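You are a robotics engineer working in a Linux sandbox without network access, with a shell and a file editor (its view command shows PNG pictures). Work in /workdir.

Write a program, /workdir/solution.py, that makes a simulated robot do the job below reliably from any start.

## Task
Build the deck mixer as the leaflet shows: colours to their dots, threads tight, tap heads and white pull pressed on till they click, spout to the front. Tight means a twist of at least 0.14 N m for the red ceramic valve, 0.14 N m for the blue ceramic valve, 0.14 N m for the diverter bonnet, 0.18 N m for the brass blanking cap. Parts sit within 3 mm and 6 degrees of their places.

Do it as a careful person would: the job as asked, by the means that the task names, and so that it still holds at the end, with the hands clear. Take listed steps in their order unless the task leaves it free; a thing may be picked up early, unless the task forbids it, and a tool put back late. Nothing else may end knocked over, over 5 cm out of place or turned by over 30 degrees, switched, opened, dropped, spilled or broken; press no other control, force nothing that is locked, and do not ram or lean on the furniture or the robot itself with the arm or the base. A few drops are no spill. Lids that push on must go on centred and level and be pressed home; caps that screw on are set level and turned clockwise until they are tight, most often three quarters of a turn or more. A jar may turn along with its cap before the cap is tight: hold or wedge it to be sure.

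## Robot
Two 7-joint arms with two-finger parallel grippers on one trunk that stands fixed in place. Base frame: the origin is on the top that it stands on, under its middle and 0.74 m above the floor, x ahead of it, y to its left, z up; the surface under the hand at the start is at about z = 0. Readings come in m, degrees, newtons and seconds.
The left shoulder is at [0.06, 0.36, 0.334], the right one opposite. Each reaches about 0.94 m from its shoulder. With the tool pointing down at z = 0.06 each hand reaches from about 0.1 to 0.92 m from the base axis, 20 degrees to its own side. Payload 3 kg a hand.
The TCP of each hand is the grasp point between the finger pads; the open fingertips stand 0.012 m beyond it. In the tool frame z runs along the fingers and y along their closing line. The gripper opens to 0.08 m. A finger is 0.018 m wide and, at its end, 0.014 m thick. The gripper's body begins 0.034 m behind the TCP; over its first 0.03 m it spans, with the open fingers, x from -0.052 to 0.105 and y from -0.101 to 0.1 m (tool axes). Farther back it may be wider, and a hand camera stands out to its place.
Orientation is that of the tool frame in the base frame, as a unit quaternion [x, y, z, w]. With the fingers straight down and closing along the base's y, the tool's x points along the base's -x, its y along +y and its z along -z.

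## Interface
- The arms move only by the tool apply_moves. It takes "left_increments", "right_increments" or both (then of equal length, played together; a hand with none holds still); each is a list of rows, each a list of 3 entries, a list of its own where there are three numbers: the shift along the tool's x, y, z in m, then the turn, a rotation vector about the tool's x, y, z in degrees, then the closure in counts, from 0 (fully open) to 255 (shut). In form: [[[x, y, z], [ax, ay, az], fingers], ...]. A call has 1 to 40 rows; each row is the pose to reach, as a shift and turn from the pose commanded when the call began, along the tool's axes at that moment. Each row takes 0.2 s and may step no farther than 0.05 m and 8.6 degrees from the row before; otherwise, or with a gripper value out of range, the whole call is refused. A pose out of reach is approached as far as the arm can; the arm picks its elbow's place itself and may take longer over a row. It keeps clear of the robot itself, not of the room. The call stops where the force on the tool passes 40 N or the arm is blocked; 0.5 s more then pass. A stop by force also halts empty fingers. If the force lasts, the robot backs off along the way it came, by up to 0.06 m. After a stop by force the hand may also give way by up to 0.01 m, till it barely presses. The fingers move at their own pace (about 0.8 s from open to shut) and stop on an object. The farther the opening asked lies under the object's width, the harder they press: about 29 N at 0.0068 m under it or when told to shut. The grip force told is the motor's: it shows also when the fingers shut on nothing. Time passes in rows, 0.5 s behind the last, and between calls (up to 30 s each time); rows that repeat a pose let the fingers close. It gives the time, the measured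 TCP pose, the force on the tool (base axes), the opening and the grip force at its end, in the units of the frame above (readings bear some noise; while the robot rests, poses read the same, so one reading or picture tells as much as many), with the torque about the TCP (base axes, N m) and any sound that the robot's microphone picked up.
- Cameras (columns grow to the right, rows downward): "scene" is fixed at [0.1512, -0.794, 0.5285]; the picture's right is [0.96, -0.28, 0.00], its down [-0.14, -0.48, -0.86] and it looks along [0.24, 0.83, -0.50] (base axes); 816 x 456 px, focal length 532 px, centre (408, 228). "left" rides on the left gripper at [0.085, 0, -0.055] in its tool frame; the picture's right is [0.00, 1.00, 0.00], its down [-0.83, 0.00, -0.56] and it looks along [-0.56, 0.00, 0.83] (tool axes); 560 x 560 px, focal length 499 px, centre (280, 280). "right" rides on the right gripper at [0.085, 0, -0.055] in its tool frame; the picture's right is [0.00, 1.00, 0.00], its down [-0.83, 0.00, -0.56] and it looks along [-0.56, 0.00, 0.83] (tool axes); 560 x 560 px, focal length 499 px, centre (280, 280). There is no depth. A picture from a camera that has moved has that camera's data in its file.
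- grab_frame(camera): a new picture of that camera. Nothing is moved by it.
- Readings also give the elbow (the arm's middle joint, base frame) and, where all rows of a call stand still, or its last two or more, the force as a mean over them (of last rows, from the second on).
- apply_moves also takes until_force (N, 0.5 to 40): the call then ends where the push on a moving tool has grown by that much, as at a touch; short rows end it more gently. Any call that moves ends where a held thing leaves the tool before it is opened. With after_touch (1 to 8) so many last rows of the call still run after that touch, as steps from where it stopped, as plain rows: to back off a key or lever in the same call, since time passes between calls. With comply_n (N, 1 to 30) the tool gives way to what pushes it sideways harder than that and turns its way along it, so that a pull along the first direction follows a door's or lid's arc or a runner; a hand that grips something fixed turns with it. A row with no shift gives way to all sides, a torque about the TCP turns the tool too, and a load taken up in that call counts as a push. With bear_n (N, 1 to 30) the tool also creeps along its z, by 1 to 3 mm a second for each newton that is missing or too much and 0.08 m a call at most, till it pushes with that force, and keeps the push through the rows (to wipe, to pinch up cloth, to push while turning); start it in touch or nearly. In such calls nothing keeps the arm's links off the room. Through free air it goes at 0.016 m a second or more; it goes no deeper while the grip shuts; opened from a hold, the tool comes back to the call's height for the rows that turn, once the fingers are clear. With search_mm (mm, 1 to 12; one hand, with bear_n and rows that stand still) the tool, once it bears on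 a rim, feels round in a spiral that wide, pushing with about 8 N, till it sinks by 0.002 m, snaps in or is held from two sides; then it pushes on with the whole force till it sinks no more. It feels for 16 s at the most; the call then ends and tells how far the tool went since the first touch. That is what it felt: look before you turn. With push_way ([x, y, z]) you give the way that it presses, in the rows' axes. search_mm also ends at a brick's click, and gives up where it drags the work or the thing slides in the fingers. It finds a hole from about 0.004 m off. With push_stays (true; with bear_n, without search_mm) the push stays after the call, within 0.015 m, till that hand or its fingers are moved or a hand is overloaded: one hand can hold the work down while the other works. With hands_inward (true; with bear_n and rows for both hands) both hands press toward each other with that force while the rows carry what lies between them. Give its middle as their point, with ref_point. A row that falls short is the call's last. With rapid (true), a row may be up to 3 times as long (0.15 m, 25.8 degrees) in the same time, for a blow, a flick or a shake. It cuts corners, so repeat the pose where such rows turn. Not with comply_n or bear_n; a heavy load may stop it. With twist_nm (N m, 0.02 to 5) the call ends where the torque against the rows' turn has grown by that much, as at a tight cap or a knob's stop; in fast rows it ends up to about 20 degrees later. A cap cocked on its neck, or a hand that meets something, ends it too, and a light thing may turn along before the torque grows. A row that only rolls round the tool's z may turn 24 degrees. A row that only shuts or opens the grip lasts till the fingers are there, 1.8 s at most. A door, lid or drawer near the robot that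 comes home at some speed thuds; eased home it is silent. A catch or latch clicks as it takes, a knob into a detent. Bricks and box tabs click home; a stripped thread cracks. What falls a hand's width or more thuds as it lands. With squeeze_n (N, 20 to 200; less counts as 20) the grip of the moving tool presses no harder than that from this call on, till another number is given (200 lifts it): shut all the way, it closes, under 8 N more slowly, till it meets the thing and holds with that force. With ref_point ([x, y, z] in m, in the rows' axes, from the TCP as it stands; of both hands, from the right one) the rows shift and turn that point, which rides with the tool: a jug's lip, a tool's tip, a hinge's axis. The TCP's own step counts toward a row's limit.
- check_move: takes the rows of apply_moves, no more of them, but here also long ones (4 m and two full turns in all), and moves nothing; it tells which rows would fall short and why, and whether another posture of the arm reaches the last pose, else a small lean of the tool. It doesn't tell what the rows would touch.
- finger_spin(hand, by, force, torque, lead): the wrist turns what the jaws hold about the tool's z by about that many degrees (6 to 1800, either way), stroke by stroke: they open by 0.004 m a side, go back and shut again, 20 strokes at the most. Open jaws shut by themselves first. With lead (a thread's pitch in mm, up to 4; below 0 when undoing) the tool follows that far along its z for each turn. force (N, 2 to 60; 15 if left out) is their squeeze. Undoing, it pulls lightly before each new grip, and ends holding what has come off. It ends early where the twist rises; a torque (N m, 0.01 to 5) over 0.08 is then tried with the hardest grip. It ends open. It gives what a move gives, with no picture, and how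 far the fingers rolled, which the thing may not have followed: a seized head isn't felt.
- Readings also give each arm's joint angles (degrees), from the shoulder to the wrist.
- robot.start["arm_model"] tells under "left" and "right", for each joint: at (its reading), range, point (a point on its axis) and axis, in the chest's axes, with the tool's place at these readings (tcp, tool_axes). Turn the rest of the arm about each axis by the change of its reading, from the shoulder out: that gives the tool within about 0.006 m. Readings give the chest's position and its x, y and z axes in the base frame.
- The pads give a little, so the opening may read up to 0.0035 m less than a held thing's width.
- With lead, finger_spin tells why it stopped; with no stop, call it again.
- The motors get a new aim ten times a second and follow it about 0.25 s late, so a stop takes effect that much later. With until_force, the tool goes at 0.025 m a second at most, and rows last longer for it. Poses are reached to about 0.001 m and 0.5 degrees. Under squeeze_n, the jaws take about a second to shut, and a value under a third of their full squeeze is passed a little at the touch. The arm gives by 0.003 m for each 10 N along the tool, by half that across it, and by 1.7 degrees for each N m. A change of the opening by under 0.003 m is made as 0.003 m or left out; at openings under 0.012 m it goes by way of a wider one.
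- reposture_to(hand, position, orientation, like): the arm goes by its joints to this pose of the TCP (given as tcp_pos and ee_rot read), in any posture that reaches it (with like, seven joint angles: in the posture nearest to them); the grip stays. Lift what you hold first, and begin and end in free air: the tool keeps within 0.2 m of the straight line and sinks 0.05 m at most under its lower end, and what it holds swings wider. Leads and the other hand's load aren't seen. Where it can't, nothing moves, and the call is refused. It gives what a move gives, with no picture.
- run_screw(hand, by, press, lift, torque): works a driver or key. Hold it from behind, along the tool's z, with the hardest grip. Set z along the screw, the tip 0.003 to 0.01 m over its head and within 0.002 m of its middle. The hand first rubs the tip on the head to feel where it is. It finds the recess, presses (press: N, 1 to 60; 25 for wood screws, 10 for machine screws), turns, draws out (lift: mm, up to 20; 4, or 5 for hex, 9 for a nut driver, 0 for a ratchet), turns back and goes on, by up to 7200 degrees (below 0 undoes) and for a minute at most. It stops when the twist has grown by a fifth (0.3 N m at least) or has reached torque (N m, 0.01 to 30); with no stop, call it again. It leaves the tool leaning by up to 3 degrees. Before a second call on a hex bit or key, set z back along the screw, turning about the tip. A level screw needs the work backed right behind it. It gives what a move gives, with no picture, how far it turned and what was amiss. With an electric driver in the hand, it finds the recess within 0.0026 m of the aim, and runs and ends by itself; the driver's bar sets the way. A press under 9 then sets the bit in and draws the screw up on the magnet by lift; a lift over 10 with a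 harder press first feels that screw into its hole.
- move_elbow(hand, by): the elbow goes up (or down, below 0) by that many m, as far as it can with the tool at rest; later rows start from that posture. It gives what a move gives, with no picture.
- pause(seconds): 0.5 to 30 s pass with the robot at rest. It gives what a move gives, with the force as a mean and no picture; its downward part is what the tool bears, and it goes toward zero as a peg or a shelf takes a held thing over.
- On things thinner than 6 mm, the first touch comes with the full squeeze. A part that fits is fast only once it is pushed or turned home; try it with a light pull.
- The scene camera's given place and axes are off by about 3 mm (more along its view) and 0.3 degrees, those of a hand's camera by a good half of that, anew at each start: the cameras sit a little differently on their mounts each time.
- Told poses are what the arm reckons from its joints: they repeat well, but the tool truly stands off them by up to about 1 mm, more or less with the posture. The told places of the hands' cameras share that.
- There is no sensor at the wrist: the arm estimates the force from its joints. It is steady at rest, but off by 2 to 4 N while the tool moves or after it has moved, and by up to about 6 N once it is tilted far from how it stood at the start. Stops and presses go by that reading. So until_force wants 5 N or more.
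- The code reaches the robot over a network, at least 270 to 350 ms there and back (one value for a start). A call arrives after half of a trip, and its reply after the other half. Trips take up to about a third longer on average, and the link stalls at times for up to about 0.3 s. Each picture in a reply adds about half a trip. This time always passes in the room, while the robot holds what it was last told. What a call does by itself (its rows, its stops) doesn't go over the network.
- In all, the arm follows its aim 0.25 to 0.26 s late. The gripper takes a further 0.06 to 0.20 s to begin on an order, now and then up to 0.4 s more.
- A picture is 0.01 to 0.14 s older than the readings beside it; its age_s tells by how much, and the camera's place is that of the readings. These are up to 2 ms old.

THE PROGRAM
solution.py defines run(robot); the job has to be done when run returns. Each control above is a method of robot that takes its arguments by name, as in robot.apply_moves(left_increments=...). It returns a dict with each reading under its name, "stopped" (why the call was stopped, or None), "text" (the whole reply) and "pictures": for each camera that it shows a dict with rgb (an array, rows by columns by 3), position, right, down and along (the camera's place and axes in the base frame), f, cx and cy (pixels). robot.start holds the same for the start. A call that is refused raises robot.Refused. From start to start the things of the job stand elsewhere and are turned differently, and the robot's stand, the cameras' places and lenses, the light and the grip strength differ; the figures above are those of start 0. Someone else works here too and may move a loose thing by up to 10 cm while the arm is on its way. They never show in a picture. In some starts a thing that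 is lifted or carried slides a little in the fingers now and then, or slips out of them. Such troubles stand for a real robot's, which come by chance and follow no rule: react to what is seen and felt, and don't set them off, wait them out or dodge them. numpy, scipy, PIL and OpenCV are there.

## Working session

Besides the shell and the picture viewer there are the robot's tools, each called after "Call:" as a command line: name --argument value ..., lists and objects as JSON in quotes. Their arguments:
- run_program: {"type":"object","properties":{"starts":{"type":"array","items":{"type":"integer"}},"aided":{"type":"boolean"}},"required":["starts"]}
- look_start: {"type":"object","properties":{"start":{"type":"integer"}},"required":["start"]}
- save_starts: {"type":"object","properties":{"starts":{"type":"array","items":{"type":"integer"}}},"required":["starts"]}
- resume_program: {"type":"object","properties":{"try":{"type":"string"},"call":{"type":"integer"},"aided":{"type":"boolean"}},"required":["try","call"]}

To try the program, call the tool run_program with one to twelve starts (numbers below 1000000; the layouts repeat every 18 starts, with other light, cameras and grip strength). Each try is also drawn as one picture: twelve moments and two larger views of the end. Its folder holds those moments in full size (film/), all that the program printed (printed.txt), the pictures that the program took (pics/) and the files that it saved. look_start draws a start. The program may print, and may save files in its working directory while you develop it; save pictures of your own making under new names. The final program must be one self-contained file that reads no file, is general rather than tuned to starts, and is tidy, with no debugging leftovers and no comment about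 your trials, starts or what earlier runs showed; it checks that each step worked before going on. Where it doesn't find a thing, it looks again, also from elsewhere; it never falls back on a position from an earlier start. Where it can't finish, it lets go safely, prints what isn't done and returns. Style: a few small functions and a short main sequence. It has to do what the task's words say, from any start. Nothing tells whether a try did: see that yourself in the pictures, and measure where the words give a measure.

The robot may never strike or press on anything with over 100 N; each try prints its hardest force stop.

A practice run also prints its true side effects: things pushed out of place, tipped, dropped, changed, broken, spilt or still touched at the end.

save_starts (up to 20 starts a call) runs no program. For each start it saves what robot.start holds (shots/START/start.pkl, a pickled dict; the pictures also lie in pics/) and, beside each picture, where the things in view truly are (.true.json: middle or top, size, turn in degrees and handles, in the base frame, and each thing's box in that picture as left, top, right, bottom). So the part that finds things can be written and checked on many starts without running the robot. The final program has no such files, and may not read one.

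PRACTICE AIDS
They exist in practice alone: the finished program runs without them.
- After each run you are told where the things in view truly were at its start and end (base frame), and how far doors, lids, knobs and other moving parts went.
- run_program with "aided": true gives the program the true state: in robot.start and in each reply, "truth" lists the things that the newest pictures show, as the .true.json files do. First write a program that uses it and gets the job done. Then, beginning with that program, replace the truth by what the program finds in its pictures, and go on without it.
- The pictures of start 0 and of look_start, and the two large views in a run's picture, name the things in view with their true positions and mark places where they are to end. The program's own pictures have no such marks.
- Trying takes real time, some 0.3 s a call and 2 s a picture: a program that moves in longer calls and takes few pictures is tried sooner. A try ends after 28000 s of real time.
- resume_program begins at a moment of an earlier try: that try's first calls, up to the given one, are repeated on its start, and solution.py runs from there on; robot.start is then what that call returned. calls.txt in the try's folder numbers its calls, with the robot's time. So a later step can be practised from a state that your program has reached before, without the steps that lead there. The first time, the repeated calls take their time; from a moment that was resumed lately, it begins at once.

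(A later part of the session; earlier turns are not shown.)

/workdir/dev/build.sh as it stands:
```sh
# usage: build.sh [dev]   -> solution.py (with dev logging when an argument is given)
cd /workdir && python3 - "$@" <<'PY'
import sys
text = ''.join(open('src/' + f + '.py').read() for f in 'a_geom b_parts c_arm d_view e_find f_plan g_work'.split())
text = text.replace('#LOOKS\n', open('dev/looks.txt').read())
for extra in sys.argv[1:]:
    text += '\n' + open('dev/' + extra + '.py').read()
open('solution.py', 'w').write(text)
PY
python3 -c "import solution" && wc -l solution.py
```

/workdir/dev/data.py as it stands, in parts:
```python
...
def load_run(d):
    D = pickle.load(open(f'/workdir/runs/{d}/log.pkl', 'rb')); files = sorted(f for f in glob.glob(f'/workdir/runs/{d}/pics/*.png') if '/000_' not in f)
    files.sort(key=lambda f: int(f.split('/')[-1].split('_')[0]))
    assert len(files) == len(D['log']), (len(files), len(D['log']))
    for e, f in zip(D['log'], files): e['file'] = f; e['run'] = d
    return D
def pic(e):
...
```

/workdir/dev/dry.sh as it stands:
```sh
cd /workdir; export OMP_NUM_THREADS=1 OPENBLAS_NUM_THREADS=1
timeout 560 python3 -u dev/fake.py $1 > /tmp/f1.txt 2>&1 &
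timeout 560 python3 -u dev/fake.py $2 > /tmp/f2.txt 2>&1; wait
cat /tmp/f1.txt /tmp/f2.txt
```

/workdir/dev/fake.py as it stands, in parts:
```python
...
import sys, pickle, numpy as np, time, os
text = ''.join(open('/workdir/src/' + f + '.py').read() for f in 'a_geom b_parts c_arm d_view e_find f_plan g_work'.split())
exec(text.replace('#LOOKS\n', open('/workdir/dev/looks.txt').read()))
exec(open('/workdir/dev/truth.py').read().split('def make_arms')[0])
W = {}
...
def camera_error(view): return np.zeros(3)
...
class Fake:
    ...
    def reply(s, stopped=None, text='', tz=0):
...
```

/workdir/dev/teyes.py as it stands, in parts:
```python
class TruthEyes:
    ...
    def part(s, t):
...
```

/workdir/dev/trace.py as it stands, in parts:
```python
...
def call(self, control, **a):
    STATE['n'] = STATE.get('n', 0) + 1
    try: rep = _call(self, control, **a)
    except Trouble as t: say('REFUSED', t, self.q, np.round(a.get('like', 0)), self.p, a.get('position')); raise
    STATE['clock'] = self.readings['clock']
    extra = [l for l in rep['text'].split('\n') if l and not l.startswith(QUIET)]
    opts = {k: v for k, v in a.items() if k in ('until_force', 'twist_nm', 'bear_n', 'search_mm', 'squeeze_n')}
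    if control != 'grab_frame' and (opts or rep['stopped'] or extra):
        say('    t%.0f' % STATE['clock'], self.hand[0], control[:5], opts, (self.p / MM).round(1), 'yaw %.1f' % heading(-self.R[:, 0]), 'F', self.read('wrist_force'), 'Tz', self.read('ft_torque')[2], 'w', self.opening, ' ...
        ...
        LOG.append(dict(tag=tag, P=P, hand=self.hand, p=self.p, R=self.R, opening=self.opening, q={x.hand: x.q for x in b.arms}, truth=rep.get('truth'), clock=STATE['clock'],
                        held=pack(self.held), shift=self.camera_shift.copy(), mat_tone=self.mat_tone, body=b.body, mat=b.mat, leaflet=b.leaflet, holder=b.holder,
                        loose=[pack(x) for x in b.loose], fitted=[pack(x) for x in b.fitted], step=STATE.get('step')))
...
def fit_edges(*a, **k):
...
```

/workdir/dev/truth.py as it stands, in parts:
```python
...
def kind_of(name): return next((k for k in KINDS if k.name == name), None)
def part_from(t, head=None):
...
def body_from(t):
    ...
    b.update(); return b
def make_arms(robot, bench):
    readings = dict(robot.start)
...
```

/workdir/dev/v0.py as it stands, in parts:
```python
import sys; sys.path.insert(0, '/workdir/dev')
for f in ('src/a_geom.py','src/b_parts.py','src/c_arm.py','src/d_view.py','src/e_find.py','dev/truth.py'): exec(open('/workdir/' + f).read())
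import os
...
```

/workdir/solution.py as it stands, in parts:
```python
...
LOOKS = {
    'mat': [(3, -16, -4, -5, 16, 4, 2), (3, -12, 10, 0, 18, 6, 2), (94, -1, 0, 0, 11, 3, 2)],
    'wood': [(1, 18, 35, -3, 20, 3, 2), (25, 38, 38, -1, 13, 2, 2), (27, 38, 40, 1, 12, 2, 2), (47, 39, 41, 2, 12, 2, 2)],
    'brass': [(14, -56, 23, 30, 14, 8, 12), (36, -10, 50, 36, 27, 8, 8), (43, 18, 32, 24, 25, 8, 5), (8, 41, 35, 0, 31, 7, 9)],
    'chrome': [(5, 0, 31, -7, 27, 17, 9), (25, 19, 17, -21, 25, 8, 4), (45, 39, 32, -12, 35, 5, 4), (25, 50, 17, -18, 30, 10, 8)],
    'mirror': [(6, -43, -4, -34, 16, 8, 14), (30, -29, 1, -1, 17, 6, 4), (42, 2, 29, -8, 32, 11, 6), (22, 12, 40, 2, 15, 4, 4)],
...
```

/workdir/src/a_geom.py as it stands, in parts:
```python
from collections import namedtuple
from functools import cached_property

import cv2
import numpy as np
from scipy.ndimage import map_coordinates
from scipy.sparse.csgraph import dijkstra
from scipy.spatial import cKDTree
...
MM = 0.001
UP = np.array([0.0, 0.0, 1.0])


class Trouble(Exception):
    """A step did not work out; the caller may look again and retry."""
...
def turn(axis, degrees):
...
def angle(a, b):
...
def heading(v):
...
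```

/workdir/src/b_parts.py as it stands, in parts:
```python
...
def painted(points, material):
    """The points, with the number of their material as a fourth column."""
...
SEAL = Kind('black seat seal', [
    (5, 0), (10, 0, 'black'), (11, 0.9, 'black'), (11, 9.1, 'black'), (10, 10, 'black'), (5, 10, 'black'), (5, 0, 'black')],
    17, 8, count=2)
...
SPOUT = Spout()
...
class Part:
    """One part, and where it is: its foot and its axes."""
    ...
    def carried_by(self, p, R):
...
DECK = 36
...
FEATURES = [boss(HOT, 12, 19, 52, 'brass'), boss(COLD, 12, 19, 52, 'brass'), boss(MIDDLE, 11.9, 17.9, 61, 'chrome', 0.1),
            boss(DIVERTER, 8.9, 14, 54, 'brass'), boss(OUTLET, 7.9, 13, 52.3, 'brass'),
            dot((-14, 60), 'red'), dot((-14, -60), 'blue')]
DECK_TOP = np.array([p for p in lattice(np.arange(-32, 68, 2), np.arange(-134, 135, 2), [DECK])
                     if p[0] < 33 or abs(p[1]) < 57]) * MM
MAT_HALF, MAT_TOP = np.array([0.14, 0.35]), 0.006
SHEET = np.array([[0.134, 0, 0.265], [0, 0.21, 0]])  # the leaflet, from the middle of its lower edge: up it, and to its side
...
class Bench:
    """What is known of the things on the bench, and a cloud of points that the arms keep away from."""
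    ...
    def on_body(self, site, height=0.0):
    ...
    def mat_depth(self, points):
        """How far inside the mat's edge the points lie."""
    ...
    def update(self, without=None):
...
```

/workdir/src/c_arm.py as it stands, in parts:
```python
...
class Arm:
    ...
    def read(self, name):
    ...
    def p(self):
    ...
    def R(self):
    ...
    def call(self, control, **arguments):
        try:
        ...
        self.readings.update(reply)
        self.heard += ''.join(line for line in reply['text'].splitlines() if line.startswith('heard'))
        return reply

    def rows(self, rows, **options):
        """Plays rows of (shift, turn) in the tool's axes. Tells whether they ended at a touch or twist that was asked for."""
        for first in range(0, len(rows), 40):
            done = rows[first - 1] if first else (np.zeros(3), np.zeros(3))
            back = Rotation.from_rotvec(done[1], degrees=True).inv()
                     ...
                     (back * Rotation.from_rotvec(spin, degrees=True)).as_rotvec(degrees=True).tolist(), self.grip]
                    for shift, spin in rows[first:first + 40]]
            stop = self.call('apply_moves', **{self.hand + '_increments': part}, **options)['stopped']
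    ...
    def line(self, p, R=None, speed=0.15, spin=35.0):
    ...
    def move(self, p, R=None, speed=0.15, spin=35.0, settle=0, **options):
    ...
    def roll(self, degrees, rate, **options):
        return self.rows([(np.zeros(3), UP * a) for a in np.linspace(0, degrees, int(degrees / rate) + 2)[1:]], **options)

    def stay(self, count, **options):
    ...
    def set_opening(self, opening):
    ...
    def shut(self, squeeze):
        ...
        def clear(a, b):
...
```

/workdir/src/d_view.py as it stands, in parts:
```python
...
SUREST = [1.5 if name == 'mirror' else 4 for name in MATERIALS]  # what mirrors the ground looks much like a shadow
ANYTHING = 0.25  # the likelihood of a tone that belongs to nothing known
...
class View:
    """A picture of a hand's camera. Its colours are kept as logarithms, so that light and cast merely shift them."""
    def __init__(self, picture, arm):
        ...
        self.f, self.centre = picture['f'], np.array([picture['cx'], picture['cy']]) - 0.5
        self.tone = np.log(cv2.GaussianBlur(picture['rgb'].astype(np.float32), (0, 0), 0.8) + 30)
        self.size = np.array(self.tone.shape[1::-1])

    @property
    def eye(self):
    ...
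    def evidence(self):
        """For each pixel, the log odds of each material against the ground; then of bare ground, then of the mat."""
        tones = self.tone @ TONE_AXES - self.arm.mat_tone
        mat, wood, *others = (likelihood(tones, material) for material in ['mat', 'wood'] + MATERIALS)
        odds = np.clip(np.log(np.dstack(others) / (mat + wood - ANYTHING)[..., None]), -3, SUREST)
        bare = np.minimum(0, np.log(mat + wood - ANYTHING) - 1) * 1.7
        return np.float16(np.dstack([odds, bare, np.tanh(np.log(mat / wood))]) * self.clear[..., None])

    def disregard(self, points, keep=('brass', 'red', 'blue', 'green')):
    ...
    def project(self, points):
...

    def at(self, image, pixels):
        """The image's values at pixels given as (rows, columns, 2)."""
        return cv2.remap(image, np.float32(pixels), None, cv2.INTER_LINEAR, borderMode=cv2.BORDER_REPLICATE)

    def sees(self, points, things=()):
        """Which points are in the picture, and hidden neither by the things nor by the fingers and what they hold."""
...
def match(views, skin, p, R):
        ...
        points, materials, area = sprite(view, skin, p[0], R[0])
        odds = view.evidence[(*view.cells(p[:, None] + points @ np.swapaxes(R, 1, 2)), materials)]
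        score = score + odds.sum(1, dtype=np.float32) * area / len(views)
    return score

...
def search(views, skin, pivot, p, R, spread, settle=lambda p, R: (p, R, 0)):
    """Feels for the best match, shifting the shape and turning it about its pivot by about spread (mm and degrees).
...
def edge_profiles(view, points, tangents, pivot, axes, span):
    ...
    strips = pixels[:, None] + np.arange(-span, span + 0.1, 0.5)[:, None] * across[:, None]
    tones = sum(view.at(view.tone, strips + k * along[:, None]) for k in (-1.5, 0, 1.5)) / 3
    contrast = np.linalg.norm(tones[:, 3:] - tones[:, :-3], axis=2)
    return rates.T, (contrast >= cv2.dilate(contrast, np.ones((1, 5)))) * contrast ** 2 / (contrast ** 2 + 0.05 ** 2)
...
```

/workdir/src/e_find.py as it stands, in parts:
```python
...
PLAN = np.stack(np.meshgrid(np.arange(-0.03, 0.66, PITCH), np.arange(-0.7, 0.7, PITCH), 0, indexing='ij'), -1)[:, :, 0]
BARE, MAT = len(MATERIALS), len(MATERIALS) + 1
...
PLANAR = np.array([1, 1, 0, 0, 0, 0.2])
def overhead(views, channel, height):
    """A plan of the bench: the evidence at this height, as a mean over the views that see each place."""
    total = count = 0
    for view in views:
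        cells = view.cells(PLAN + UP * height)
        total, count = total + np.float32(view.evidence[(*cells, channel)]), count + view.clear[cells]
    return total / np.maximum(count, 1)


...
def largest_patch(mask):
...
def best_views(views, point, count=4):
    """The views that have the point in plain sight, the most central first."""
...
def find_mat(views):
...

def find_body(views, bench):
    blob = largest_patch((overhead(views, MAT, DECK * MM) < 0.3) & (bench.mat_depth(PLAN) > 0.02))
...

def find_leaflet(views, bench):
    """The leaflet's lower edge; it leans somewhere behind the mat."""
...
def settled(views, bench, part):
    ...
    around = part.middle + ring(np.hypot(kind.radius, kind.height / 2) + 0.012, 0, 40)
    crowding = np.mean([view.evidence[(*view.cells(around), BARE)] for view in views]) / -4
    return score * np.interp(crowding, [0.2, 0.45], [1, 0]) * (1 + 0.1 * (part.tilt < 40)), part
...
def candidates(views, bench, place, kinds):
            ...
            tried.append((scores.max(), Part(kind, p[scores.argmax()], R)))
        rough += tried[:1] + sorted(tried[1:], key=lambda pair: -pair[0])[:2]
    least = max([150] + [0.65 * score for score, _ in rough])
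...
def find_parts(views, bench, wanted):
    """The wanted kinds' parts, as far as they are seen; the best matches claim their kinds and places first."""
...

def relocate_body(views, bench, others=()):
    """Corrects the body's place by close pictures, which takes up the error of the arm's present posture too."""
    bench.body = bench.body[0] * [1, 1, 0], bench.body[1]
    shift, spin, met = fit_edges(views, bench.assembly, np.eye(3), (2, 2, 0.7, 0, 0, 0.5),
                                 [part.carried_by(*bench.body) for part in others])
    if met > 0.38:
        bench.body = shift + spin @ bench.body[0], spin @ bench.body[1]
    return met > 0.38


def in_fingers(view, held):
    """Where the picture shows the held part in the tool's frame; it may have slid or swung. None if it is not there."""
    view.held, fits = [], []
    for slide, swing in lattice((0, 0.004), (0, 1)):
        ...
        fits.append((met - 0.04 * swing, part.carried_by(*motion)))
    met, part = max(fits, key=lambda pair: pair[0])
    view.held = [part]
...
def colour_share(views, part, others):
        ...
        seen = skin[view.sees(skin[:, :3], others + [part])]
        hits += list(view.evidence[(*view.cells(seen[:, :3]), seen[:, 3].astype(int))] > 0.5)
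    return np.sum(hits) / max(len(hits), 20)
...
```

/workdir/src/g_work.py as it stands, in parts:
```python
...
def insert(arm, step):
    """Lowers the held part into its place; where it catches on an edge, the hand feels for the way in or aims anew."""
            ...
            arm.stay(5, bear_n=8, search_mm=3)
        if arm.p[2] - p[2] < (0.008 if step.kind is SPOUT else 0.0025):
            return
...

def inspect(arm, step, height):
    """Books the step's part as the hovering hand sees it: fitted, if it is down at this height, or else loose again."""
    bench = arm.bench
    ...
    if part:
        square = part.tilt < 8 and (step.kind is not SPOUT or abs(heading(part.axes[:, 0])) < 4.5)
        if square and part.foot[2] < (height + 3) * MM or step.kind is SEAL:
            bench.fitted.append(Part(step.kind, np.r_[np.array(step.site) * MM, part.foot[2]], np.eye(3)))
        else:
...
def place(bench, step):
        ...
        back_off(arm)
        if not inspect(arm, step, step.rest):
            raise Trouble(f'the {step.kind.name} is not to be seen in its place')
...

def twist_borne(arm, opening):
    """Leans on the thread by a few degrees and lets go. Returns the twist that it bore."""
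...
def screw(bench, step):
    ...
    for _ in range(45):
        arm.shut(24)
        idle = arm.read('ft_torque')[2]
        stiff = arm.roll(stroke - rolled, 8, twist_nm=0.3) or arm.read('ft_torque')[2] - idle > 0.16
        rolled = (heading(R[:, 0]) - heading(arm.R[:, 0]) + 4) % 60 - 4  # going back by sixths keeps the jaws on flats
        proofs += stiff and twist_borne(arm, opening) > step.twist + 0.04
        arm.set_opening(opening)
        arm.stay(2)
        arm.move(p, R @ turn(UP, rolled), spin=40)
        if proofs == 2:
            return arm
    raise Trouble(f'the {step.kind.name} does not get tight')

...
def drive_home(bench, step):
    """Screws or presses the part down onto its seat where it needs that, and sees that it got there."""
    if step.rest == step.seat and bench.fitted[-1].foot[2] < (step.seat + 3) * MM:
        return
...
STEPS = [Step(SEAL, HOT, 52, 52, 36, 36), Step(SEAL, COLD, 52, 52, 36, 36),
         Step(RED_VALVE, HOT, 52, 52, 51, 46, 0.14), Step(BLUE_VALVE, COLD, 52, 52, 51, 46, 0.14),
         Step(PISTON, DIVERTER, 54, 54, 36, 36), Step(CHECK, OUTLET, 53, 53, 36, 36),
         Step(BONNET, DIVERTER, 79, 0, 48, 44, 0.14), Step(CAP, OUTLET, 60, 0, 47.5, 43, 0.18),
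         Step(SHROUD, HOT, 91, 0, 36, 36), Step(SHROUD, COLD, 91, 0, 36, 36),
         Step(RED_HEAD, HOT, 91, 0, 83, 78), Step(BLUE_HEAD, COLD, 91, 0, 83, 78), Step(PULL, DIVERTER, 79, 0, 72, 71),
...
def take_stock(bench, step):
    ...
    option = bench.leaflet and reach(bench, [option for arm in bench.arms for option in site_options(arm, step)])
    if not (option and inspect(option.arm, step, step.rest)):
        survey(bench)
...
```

```bash
cd /workdir; cp -r src dev/old/src_028; python3 - <<'EOF'
def sub(f, a, b, n=1):
    s = open('src/' + f + '.py').read(); assert s.count(a) >= 1, (f, a); open('src/' + f + '.py', 'w').write(s.replace(a, b))
sub('d_view', """        self.tone = np.log(cv2.GaussianBlur(picture['rgb'].astype(np.float32), (0, 0), 0.8) + 30)
        self.size = np.array(self.tone.shape[1::-1])
""", """        self.rgb, self.size = picture['rgb'], np.array(picture['rgb'].shape[1::-1])

    @property
    def tone(self):
        return cv2.log(cv2.GaussianBlur(np.float32(self.rgb), (0, 0), 0.8) + 30)
""")
sub('d_view', '''"""For each pixel, the log odds of each material against the ground; then of bare ground, then of the mat."""''',
    '''"""For each pixel, in thirtieths: the log odds of each material against the ground, of bare ground, of the mat."""''')
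sub('d_view', """        return np.float16(np.dstack([odds, bare, np.tanh(np.log(mat / wood))]) * self.clear[..., None])
""", """        return np.int8(np.round(30 * np.dstack([odds, bare, np.tanh(np.log(mat / wood))])) * self.clear[..., None])

    def odds(self, points, materials):
        return self.evidence[(*self.cells(points), materials)] / np.float32(30)
""")
sub('d_view', '''    def at(self, image, pixels):
        """The image's values at pixels given as (rows, columns, 2)."""
        return cv2.remap(image, np.float32(pixels), None, cv2.INTER_LINEAR, borderMode=cv2.BORDER_REPLICATE)

''', '')
sub('d_view', """        odds = view.evidence[(*view.cells(p[:, None] + points @ np.swapaxes(R, 1, 2)), materials)]
        score = score + odds.sum(1, dtype=np.float32) * area / len(views)
""", """        score = score + view.odds(p[:, None] + points @ np.swapaxes(R, 1, 2), materials).sum(1) * area / len(views)
""")
sub('d_view', """    tones = sum(view.at(view.tone, strips + k * along[:, None]) for k in (-1.5, 0, 1.5)) / 3
""", """    tone = view.tone
    tones = sum(cv2.remap(tone, np.float32(strips + k * along[:, None]), None, cv2.INTER_LINEAR, borderMode=cv2.BORDER_REPLICATE)
                for k in (-1.5, 0, 1.5)) / 3
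""")
sub('e_find', """    total = count = 0
    for view in views:
        cells = view.cells(PLAN + UP * height)
        total, count = total + np.float32(view.evidence[(*cells, channel)]), count + view.clear[cells]
    return total / np.maximum(count, 1)
""", """    points = PLAN + UP * height
    count = sum(view.clear[view.cells(points)] for view in views)
    return sum(view.odds(points, channel) for view in views) / np.maximum(count, 1)
""")
sub('e_find', "view.evidence[(*view.cells(around), BARE)]", "view.odds(around, BARE)")
sub('e_find', "view.evidence[(*view.cells(seen[:, :3]), seen[:, 3].astype(int))]", "view.odds(seen[:, :3], seen[:, 3].astype(int))")
sub('c_arm', """        self.heard += ''.join(line for line in reply['text'].splitlines() if line.startswith('heard'))
""", """        self.heard += ''.join(line for line in reply['text'].splitlines() if line.startswith('heard'))
        if 'left the tool' in (reply.get('stopped') or ''):
            self.held = None
""")
sub('c_arm', "int(degrees / rate) + 2", "int(abs(degrees) / rate) + 2")
sub('g_work', """        arm.shut(24)
""", """        arm.shut(170 * step.twist)  # a grip that slips before the thread is overstrained
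""")
sub('g_work', """        rolled = (heading(R[:, 0]) - heading(arm.R[:, 0]) + 4) % 60 - 4  # going back by sixths keeps the jaws on flats
        proofs += stiff and twist_borne(arm, opening) > step.twist + 0.04
        arm.set_opening(opening)
        arm.stay(2)
        arm.move(p, R @ turn(UP, rolled), spin=40)
        if proofs == 2:
            return arm
""", """        rolled = (rolled_from(R, arm.R) + 4) % 60 - 4  # going back by sixths keeps the jaws on flats
        proofs += stiff and twist_borne(arm, opening) > step.twist + 0.04
        arm.set_opening(opening)
        arm.stay(2)
        arm.roll(rolled - rolled_from(R, arm.R), 16)
        if np.linalg.norm(arm.p - p) > 0.0012 or angle(arm.R[:, 2], -UP) > 0.8:
            arm.move(p, R @ turn(UP, rolled), settle=1)
        if proofs == 2:
            return arm
""")
sub('g_work', '''def twist_borne(arm, opening):''', '''def rolled_from(start, now):
    """By how many degrees a tool that points down has turned clockwise."""
    return (heading(start[:, 0]) - heading(now[:, 0]) + 90) % 360 - 90


def twist_borne(arm, opening):''')
EOF
cat > dev/v1n.py <<'EOF'
"""loader for logs written by dev/trace.py"""
import sys, glob, time; sys.path.insert(0, '/workdir/dev')
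text = ''.join(open('/workdir/src/' + f + '.py').read() for f in 'a_geom b_parts c_arm d_view e_find f_plan g_work'.split())
exec(text.replace('#LOOKS\n', open('/workdir/dev/looks.txt').read()))
exec(open('/workdir/dev/truth.py').read().split('def make_arms')[0])
from data import load_run, pic; import vis
np.set_printoptions(precision=2, suppress=True, linewidth=200)
def unpack(x): return x and Part(kind_of(x[0]), x[1], x[2])
class A:
    def __init__(s, e, cal=None): s.p, s.R, s.opening, s.camera_shift, s.mat_tone, s.held = e['p'], e['R'], e['opening'], (cal or e)['shift'], (cal or e)['mat_tone'], unpack(e['held'])
def view_of(e, cal=None): return View(pic(e), A(e, cal))
def bench_of(e):
    b = Bench(); b.body, b.mat, b.leaflet, b.holder = e['body'], e['mat'], e['leaflet'], e['holder']
    b.loose, b.fitted = [unpack(x) for x in e['loose']], [unpack(x) for x in e['fitted']]; b.update(); return b
def overlay(view, pts, centre=None, half=90, scale=2, gain=1.0, col=(255, 0, 255)):
    px = view.project(pts); c = (px.max(0) + px.min(0)) / 2 if centre is None else centre
    M = np.array([[scale, 0, (half - c[0]) * scale], [0, scale, (half - c[1]) * scale]], float)
    im = cv2.warpAffine(np.clip(255 * (view.rgb / 255) ** gain, 0, 255).astype(np.uint8), M, (int(2 * half * scale),) * 2, flags=cv2.INTER_CUBIC)
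    for u, v in px @ M[:, :2].T + M[:, 2]: cv2.circle(im, (int(u * 16), int(v * 16)), 10, col, -1, cv2.LINE_AA, 4)
    return im
def runs(pattern): return [d.split('/')[-1] for d in sorted(glob.glob('/workdir/runs/' + pattern))]
def sweeps(D):
    """(views, the entry that follows) for each sweep"""
    log, i = D['log'], 0
    while i < len(log):
        if 'sweep' in log[i]['tag'] and i + 16 <= len(log) and all('sweep' in e['tag'] for e in log[i:i + 16]):
            cal = {h: next((e for e in log[i + 16:] if e['hand'] == h and e['mat_tone'] is not None), None) for h in ('left', 'right')}
            yield i, [view_of(e, cal[e['hand']]) for e in log[i:i + 16]]
            i += 16
        else: i += 1
EOF
cat > dev/r1.py <<'EOF'
exec(open('/workdir/dev/v1n.py').read())
rng = np.random.default_rng(int(sys.argv[1])); res = []
def fit(views, b, spread):
    shift, spin, met = fit_edges(views, b.assembly, np.eye(3), spread); return met, (shift + spin @ b.body[0], spin @ b.body[1])
NARROW = (2, 2, 0.7, 0, 0, 0.5)
for r in runs('028*')[int(sys.argv[1])::2]:
    D = load_run(r)
    for e in D['log']:
        if not e['tag'].endswith('check_body'): continue
        v, b, step = [view_of(e)], bench_of(e), STEPS[e['step']]
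        b.body = b.body[0] * [1, 1, 0], b.body[1]
        m0, ref = fit(v, b, NARROW); b.body = ref; site = b.on_body(step.site)
        for size in (0, 1, 2):
            sp = turn(UP, rng.uniform(-3, 3) * size); other = ref[0] + ref[1] @ np.r_[rng.choice([-0.1, 0, 0.1]) * np.array([0, 1]), 0]
            start = (other + sp @ (ref[0] - other) + np.r_[rng.uniform(-3, 3, 2) * size * MM, 0]) * [1, 1, 0], sp @ ref[1]
            b.body = start; m1, b1 = fit(v, b, NARROW)
            t0 = time.time(); b.body = start; _, b.body = fit(v, b, (5, 5, 0, 0, 0, 4)); m2, b2 = fit(v, b, NARROW); dt = time.time() - t0
            errs = []
            for x in (b1, b2, b2 if m2 > m1 + 0.03 else b1):
                b.body = x; errs += [np.linalg.norm(b.on_body(step.site) - site) / MM, abs(heading(x[1][:, 0]) - heading(ref[1][:, 0]))]
            res.append([size, m0, m1, m2, dt] + errs)
res = np.array(res)
for size in (0, 1, 2):
    x = res[res[:, 0] == size]; print(size, len(x), 'dt %.2f' % x[:, 4].mean(), 'p50', np.percentile(x[:, 5:], 50, 0), 'p90', np.percentile(x[:, 5:], 90, 0), 'max', x[:, 5:].max(0))
print(res[(res[:, 9] > 1) | (res[:, 10] > 1)])
EOF
cat > dev/two.sh <<'EOF'
cd /workdir; export OMP_NUM_THREADS=1 OPENBLAS_NUM_THREADS=1; f=$1; shift; (timeout 570 python3 dev/$f 0 "$@" > /tmp/f1.txt 2>&1 & timeout 570 python3 dev/$f 1 "$@" > /tmp/f2.txt 2>&1; wait); cat /tmp/f1.txt /tmp/f2.txt
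EOF
sh dev/two.sh r1.py
```

```text
0 47 dt 0.33 p50 [0.02 0.   0.02 0.   0.02 0.  ] p90 [0.13 0.02 0.12 0.02 0.13 0.02] max [6.48 3.72 6.58 3.76 6.48 3.72]
1 47 dt 0.33 p50 [0.1  0.01 0.02 0.   0.09 0.01] p90 [0.46 0.08 0.12 0.03 0.26 0.05] max [6.62 3.72 6.58 3.76 6.62 3.72]
2 47 dt 0.34 p50 [0.29 0.09 0.02 0.01 0.12 0.01] p90 [6.7  4.73 0.32 0.09 0.51 0.18] max [21.2   5.77 20.68  8.72 20.54  8.72]
[[ 0.    0.47  0.79  0.79  0.22  6.48  3.72  6.58  3.76  6.48  3.72]
 [ 1.    0.47  0.79  0.79  0.22  6.62  3.72  6.58  3.76  6.62  3.72]
 [ 2.    0.47  0.8   0.79  0.21  6.61  3.72  6.58  3.76  6.61  3.72]
 [ 2.    0.76  0.13  0.36  0.27 21.2   5.57  8.59  8.72  8.59  8.72]
 [ 2.    0.74  0.23  0.23  0.25 20.54  5.77 20.68  6.97 20.54  5.77]
 [ 2.    0.72  0.31  0.3   0.56  6.15  4.48  9.01  6.62  6.15  4.48]]
0 45 dt 0.34 p50 [0.01 0.   0.02 0.   0.01 0.  ] p90 [0.05 0.01 0.06 0.01 0.05 0.01] max [0.08 0.05 0.09 0.05 0.08 0.05]
1 45 dt 0.34 p50 [0.08 0.02 0.01 0.   0.06 0.01] p90 [1.05 0.13 0.05 0.01 0.3  0.04] max [ 9.74  6.62 12.03  9.14  9.74  6.62]
2 45 dt 0.33 p50 [0.8  0.17 0.02 0.01 0.05 0.01] p90 [13.41  5.56  0.07  0.05  0.68  0.13] max [26.57  6.02 24.69  7.3  26.57  6.61]
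[[ 2.    0.76  0.1   0.15  0.18 21.2   5.37 21.72  3.47 21.72  3.47]
 [ 2.    0.73  0.19  0.32  0.47 18.58  5.83 11.57  6.61 11.57  6.61]
 [ 1.    0.75  0.74  0.75  0.55  1.19  0.17  0.05  0.04  1.19  0.17]
 [ 2.    0.68  0.19  0.21  0.15 26.57  5.82 24.69  7.3  26.57  5.82]
 [ 2.    0.59  0.27  0.27  0.34  7.27  5.48  6.93  5.27  7.27  5.48]
 [ 1.    0.66  0.4   0.42  0.22  9.74  6.62 12.03  9.14  9.74  6.62]]
```

```bash
cd /workdir; python3 - <<'EOF'
def sub(f, a, b, n=1):
    s = open('src/' + f + '.py').read(); assert s.count(a) >= 1, (f, a); open('src/' + f + '.py', 'w').write(s.replace(a, b))
s = open('src/e_find.py').read()
a = s[s.index('def find_body('):s.index('def find_leaflet(')]
sub('e_find', a, '''def body_by_colours(views, bench, p, R):
    """A score, and the pose near this one at which the body and its fitted parts match the pictures' colours best."""
    skin = np.concatenate([part.skin for part in FEATURES + bench.fitted] + [painted(DECK_TOP - UP * MM, 'chrome')])
    return search(views, skin, DECK_MIDDLE, p, R, np.array([8, 8, 0, 0, 0, 3]))


def body_by_edges(views, bench, p, R, spreads, others=()):
    """The share of the body's edges that the pictures show, and the pose near this one at which they do."""
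    for spread in spreads:
        parts, hiding = ([part.carried_by(p, R) for part in group] for group in (FEATURES + bench.fitted, others))
        shift, spin, met = fit_edges(views, parts, np.eye(3), spread, hiding)
        p, R = shift + spin @ p, spin @ R
    return met, p, R


def find_body(views, bench):
    blob = largest_patch((overhead(views, MAT, DECK * MM) < 0.3) & (bench.mat_depth(PLAN) > 0.02))
    yaw, views = heading(np.linalg.svd(blob - blob.mean(0), full_matrices=False)[2][0]), best_views(views, blob.mean(0), 6)
    _, p, R = max((body_by_colours(views, bench, blob.mean(0) - R @ DECK_MIDDLE, R)
                   for R in (turn(UP, yaw - 90), turn(UP, yaw + 90))), key=first)
    met, p, R = body_by_edges(views, bench, p, R, [2 * PLANAR])
    if met < 0.3:
        raise Trouble('the mixer body is not in view')
    return p, R


''')
a = s[s.index('def relocate_body('):s.index('def in_fingers(')]
sub('e_find', a, '''def relocate_body(views, bench, others=()):
    """Corrects the body's place by close pictures, which takes up the error of the arm's present posture too."""
    p, R, narrow, wide = bench.body[0] * [1, 1, 0], bench.body[1], (2, 2, 0.7, 0, 0, 0.5), (5, 5, 0, 0, 0, 4)
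    fits = [body_by_edges(views, bench, p, R, spreads, others) for spreads in ([narrow], [wide, narrow])]
    if max(map(first, fits)) < 0.55:
        fits.append(body_by_edges(views, bench, *body_by_colours(views, bench, p, R)[1:], [wide, narrow], others))
    met, p, R = max(fits, key=first)
    if met > 0.42:
        bench.body = p, R
    return met > 0.42


''')
sub('b_parts', "MAT_HALF, MAT_TOP =", "DECK_MIDDLE = DECK_TOP.mean(0) * [1, 1, 0]\nMAT_HALF, MAT_TOP =")
sub('a_geom', "from functools import cached_property\n", "from functools import cached_property\nfrom operator import itemgetter\n")
sub('a_geom', "from scipy.ndimage import map_coordinates\n", "")
sub('a_geom', "UP = np.array([0.0, 0.0, 1.0])\n", "UP = np.array([0.0, 0.0, 1.0])\nfirst = itemgetter(0)\n")
for f in ('c_arm', 'e_find'):
    s = open('src/' + f + '.py').read()
    s = s.replace('key=lambda pair: pair[0]', 'key=first').replace('key=lambda pair: -pair[0]', 'key=first, reverse=True')
    open('src/' + f + '.py', 'w').write(s)
sub('c_arm', """        for first in range(0, len(rows), 40):
            done = rows[first - 1] if first else""", """        for start in range(0, len(rows), 40):
            done = rows[start - 1] if start else""")
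sub('c_arm', "rows[first:first + 40]", "rows[start:start + 40]")
EOF
grep -n "map_coordinates" src/*; cat > dev/r1.py <<'EOF'
exec(open('/workdir/dev/v1n.py').read())
rng = np.random.default_rng(int(sys.argv[1])); res = []
for r in runs('028*')[int(sys.argv[1])::2]:
    D = load_run(r)
    for e in D['log']:
        if not e['tag'].endswith('check_body'): continue
        v, b, step = [view_of(e)], bench_of(e), STEPS[e['step']]
        relocate_body(v, b); ref = b.body; site = b.on_body(step.site)
        for size in (1, 2, 3):
            sp = turn(UP, rng.uniform(-3, 3) * size); other = ref[0] + ref[1] @ np.r_[rng.choice([-0.1, 0, 0.1]) * np.array([0, 1]), 0]
            b.body = (other + sp @ (ref[0] - other) + np.r_[rng.uniform(-3, 3, 2) * size * MM, 0]) * [1, 1, 0], sp @ ref[1]
            ok = relocate_body(v, b)
            res.append([size, ok, np.linalg.norm(b.on_body(step.site) - site) / MM, abs(heading(b.body[1][:, 0]) - heading(ref[1][:, 0]))])
res = np.array(res)
for size in (1, 2, 3):
    x = res[res[:, 0] == size]; print(size, len(x), 'rejected', (x[:, 1] == 0).sum(), 'wrong', x[(x[:, 1] == 1) & (x[:, 2] > 1), 2:].ravel())
for r in runs('028*')[int(sys.argv[1])::2]:
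    D = load_run(r)
    for i, views in sweeps(D):
        t0 = time.time(); e = D['log'][i]; b = Bench(); b.fitted = [unpack(x) for x in e['fitted']]; wanted = [s.kind for s in STEPS[len(b.fitted):]]
        b.mat = find_mat(views); b.body = find_body(views, b); b.leaflet = find_leaflet(views, b); parts = find_parts(views, b, wanted)
        T = [t for x in D['log'][i:i + 16] for t in x['truth'] if 'yaw' in t]
        errs = [min([np.linalg.norm(part_from(t).middle - p.middle) for t in T if t['name'] == p.kind.name] or [9]) / MM for p in parts]
        tb = body_from(next(t for t in T if 'body' in t['name']))
        print(r, i, len(parts), '/', len(wanted), 'max err %.1f' % max(errs), 'body err', (b.body[0] - tb[0]) / MM, 'yaw %.1f' % (heading(b.body[1][:, 0]) - heading(tb[1][:, 0])), '%.0fs' % (time.time() - t0))
import resource; print(resource.getrusage(0).ru_maxrss)
EOF
sh dev/two.sh r1.py
```

```text
1 47 rejected 0 wrong []
2 47 rejected 0 wrong []
3 47 rejected 0 wrong []
028_start126 0 14 / 14 max err 1.9 body err [-0.01 -0.6   0.  ] yaw 0.3 28s
028_start128 0 14 / 14 max err 2.5 body err [-0.03 -0.59  0.  ] yaw -0.2 31s
028_start128 81 6 / 6 max err 2.0 body err [-0.18  2.    0.  ] yaw 0.0 19s
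028_start128 103 6 / 6 max err 2.2 body err [-0.52 -0.04  0.  ] yaw -0.1 17s
028_start128 128 5 / 5 max err 2.1 body err [-0.43  0.38 -0.  ] yaw -0.1 18s
309668
1 45 rejected 0 wrong []
2 45 rejected 0 wrong []
3 45 rejected 0 wrong []
028_start127 0 14 / 14 max err 3.4 body err [0.55 0.04 0.  ] yaw 0.6 27s
028_start127 22 14 / 14 max err 2.0 body err [0.53 0.31 0.  ] yaw 0.5 27s
028_start127 67 11 / 11 max err 1.9 body err [ 0.25 -0.57  0.  ] yaw 0.4 25s
028_start129 0 14 / 14 max err 5.0 body err [1.46 0.33 0.  ] yaw -0.1 28s
309648
```

```bash
cd /workdir; python3 - <<'EOF'
def sub(f, a, b, n=1):
    s = open('src/' + f + '.py').read(); assert s.count(a) >= 1, (f, a); open('src/' + f + '.py', 'w').write(s.replace(a, b))
sub('g_work', """        square = part.tilt < 8 and (step.kind is not SPOUT or abs(heading(part.axes[:, 0])) < 4.5)
        if square and part.foot[2] < (height + 3) * MM or step.kind is SEAL:
""", """        square = part.tilt < 8 and (step.kind is not SPOUT or abs(heading(part.axes[:, 0])) < 5)
        if square and part.foot[2] < (step.rest + play(step)) * MM or step.kind is SEAL:
""")
sub('g_work', '''def inspect(arm, step, height):
    """Books the step's part as the hovering hand sees it: fitted, if it is down at this height, or else loose again."""''',
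'''def play(step):
    """How many mm too high the step's part may seem to be; the spout's shiny collar is hard to gauge."""
    return 7 if step.kind is SPOUT else 3


def inspect(arm, step):
    """Books the step's part as the hovering hand sees it: fitted, if it has come to rest in its place, or else loose again."""''')
sub('g_work', "inspect(arm, step, step.rest)", "inspect(arm, step)")
sub('g_work', "inspect(option.arm, step, step.rest)", "inspect(option.arm, step)")
sub('g_work', "(step.seat + 3) * MM", "(step.seat + play(step)) * MM")
sub('g_work', "if arm.p[2] - p[2] < (0.008 if step.kind is SPOUT else 0.0025):", "if arm.p[2] - p[2] < (play(step) - 0.5) * MM:")
EOF
cat > /tmp/m.py <<'EOF'
exec(open('/workdir/dev/v1n.py').read())
import resource; D = load_run('028_start126'); print(resource.getrusage(0).ru_maxrss)
i, views = next(sweeps(D)); b = Bench(); wanted = [s.kind for s in STEPS]; print(resource.getrusage(0).ru_maxrss)
[camera_error(v) for v in views]; print(resource.getrusage(0).ru_maxrss)
b.mat = find_mat(views); print(resource.getrusage(0).ru_maxrss); b.body = find_body(views, b); print(resource.getrusage(0).ru_maxrss); b.leaflet = find_leaflet(views, b); print(resource.getrusage(0).ru_maxrss); parts = find_parts(views, b, wanted)
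print(resource.getrusage(0).ru_maxrss)
EOF
(OMP_NUM_THREADS=1 python3 /tmp/m.py > /tmp/m.txt 2>&1 &); sh dev/dry.sh "5" "7"; cat /tmp/m.txt; grep -A14 "screw red" /tmp/fake/5/trace.txt | cut -c1-150 | head -16
```

```text
=== layout 5
 g
  File "<string>", line 1608, in screw
  File "<string>", line 518, in roll
  File "<string>", line 500, in rows
  File "<string>", line 23, in call
  File "<string>", line 483, in call
  File "/workdir/dev/fake.py", line 55, in apply_moves
    assert np.linalg.norm(np.array(sh) - last[0]) < 0.05 and np.linalg.norm(np.array(tw) - last[1]) < 8.6, (sh, tw, last); last = (sh, tw)
           ^^^^^^^^^^^^^^^^^^^^^^^^^^^^^^^^^^^^^^^^^^^^^^^^^^^^^^^^^^^^^^^^^^^^^^^^^^^^^^^^^^^^^^^^^^^^^^
AssertionError: ([0.0, 0.0, 0.0], [0.0, 0.0, -14.999999999999998], (array([0., 0., 0.]), array([0., 0., 0.])))

=== done 5 clock 300 cpu 52
=== layout 7
 g
  File "<string>", line 1608, in screw
  File "<string>", line 518, in roll
  File "<string>", line 500, in rows
  File "<string>", line 23, in call
  File "<string>", line 483, in call
  File "/workdir/dev/fake.py", line 55, in apply_moves
    assert np.linalg.norm(np.array(sh) - last[0]) < 0.05 and np.linalg.norm(np.array(tw) - last[1]) < 8.6, (sh, tw, last); last = (sh, tw)
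           ^^^^^^^^^^^^^^^^^^^^^^^^^^^^^^^^^^^^^^^^^^^^^^^^^^^^^^^^^^^^^^^^^^^^^^^^^^^^^^^^^^^^^^^^^^^^^^
AssertionError: ([0.0, 0.0, 0.0], [0.0, 0.0, -14.999999999999998], (array([0., 0., 0.]), array([0., 0., 0.])))

=== done 7 clock 302 cpu 62
111804
121860
131268
296748
296748
296748
296748
    screw red ceramic valve@(0, 100) t281
      reach -> <c2 right p [299.5 105.   69. ] yaw 78 lean 0> [ 55.  15.   8. 133.  -4.  32. -13.] cpu 3.3
      check_body right t288
            pic 38 t288 []
        relocate_body -> True body [299.5   5.    0. ] yaw 0.00 met 1.00 cpu 0.0
            t292 r apply {'until_force': 10} [299.5 105.   66. ] yaw 78.0 F [0. 0. 0.] Tz 0.0 w 0.03670588235294118 g 0.0  
      close_in -> 0.0 cpu 0.0
          t294 r apply {'squeeze_n': 23.8} [299.5 105.   66. ] yaw 78.0 F [0. 0. 0.] Tz 0.0 w 0.018000000000000002 g 0.0  
          t298 r apply {'twist_nm': 0.3} [299.5 105.   66. ] yaw -42.0 F [0. 0. 0.] Tz 0.0 w 0.018000000000000002 g 0.0  
      Traceback (most recent call last):
  File "<string>", line 78, in run
  File "<string>", line 1714, in run
  File "<string>", line 53, in g
  File "<string>", line 1691, in carry_out
  File "<string>", line 53, in g
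```

```bash
cd /workdir; python3 - <<'EOF'
def sub(f, a, b, n=1):
    s = open('src/' + f + '.py').read(); assert s.count(a) >= 1, (f, a); open('src/' + f + '.py', 'w').write(s.replace(a, b))
sub('d_view', """        odds = np.clip(np.log(np.dstack(others) / (mat + wood - ANYTHING)[..., None]), -3, SUREST)
        bare = np.minimum(0, np.log(mat + wood - ANYTHING) - 1) * 1.7
        return np.int8(np.round(30 * np.dstack([odds, bare, np.tanh(np.log(mat / wood))])) * self.clear[..., None])
""", """        ground = np.log(mat + wood - ANYTHING)
        layers = [np.clip(np.log(other) - ground, -3, surest) for other, surest in zip(others, SUREST)]
        layers += [np.minimum(0, ground - 1) * 1.7, np.tanh(np.log(mat / wood))]
        return np.dstack([np.int8(np.round(30 * layer) * self.clear) for layer in layers])
""")
s = open('dev/fake.py').read(); s = s.replace("last[1]) < 8.6,", "last[1]) < (8.6 if np.abs(np.r_[sh, tw[:2]]).max() > 1e-9 else 24),"); open('dev/fake.py', 'w').write(s)
EOF
(OMP_NUM_THREADS=1 python3 /tmp/m.py > /tmp/m.txt 2>&1 &); sh dev/dry.sh "5" "7"; cat /tmp/m.txt; sh dev/build.sh trace; (for i in $(seq 1 200); do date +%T; free -m | head -2 | tail -1; sleep 20; done > /tmp/mon.txt 2>&1 &)
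```

```text
=== layout 5
The mixer is built.
=== done 5 clock 1222 cpu 82
=== layout 7
The mixer is built.
=== done 7 clock 1470 cpu 128
111912
121964
131484
225004
225004
225004
225004
1802 solution.py
```

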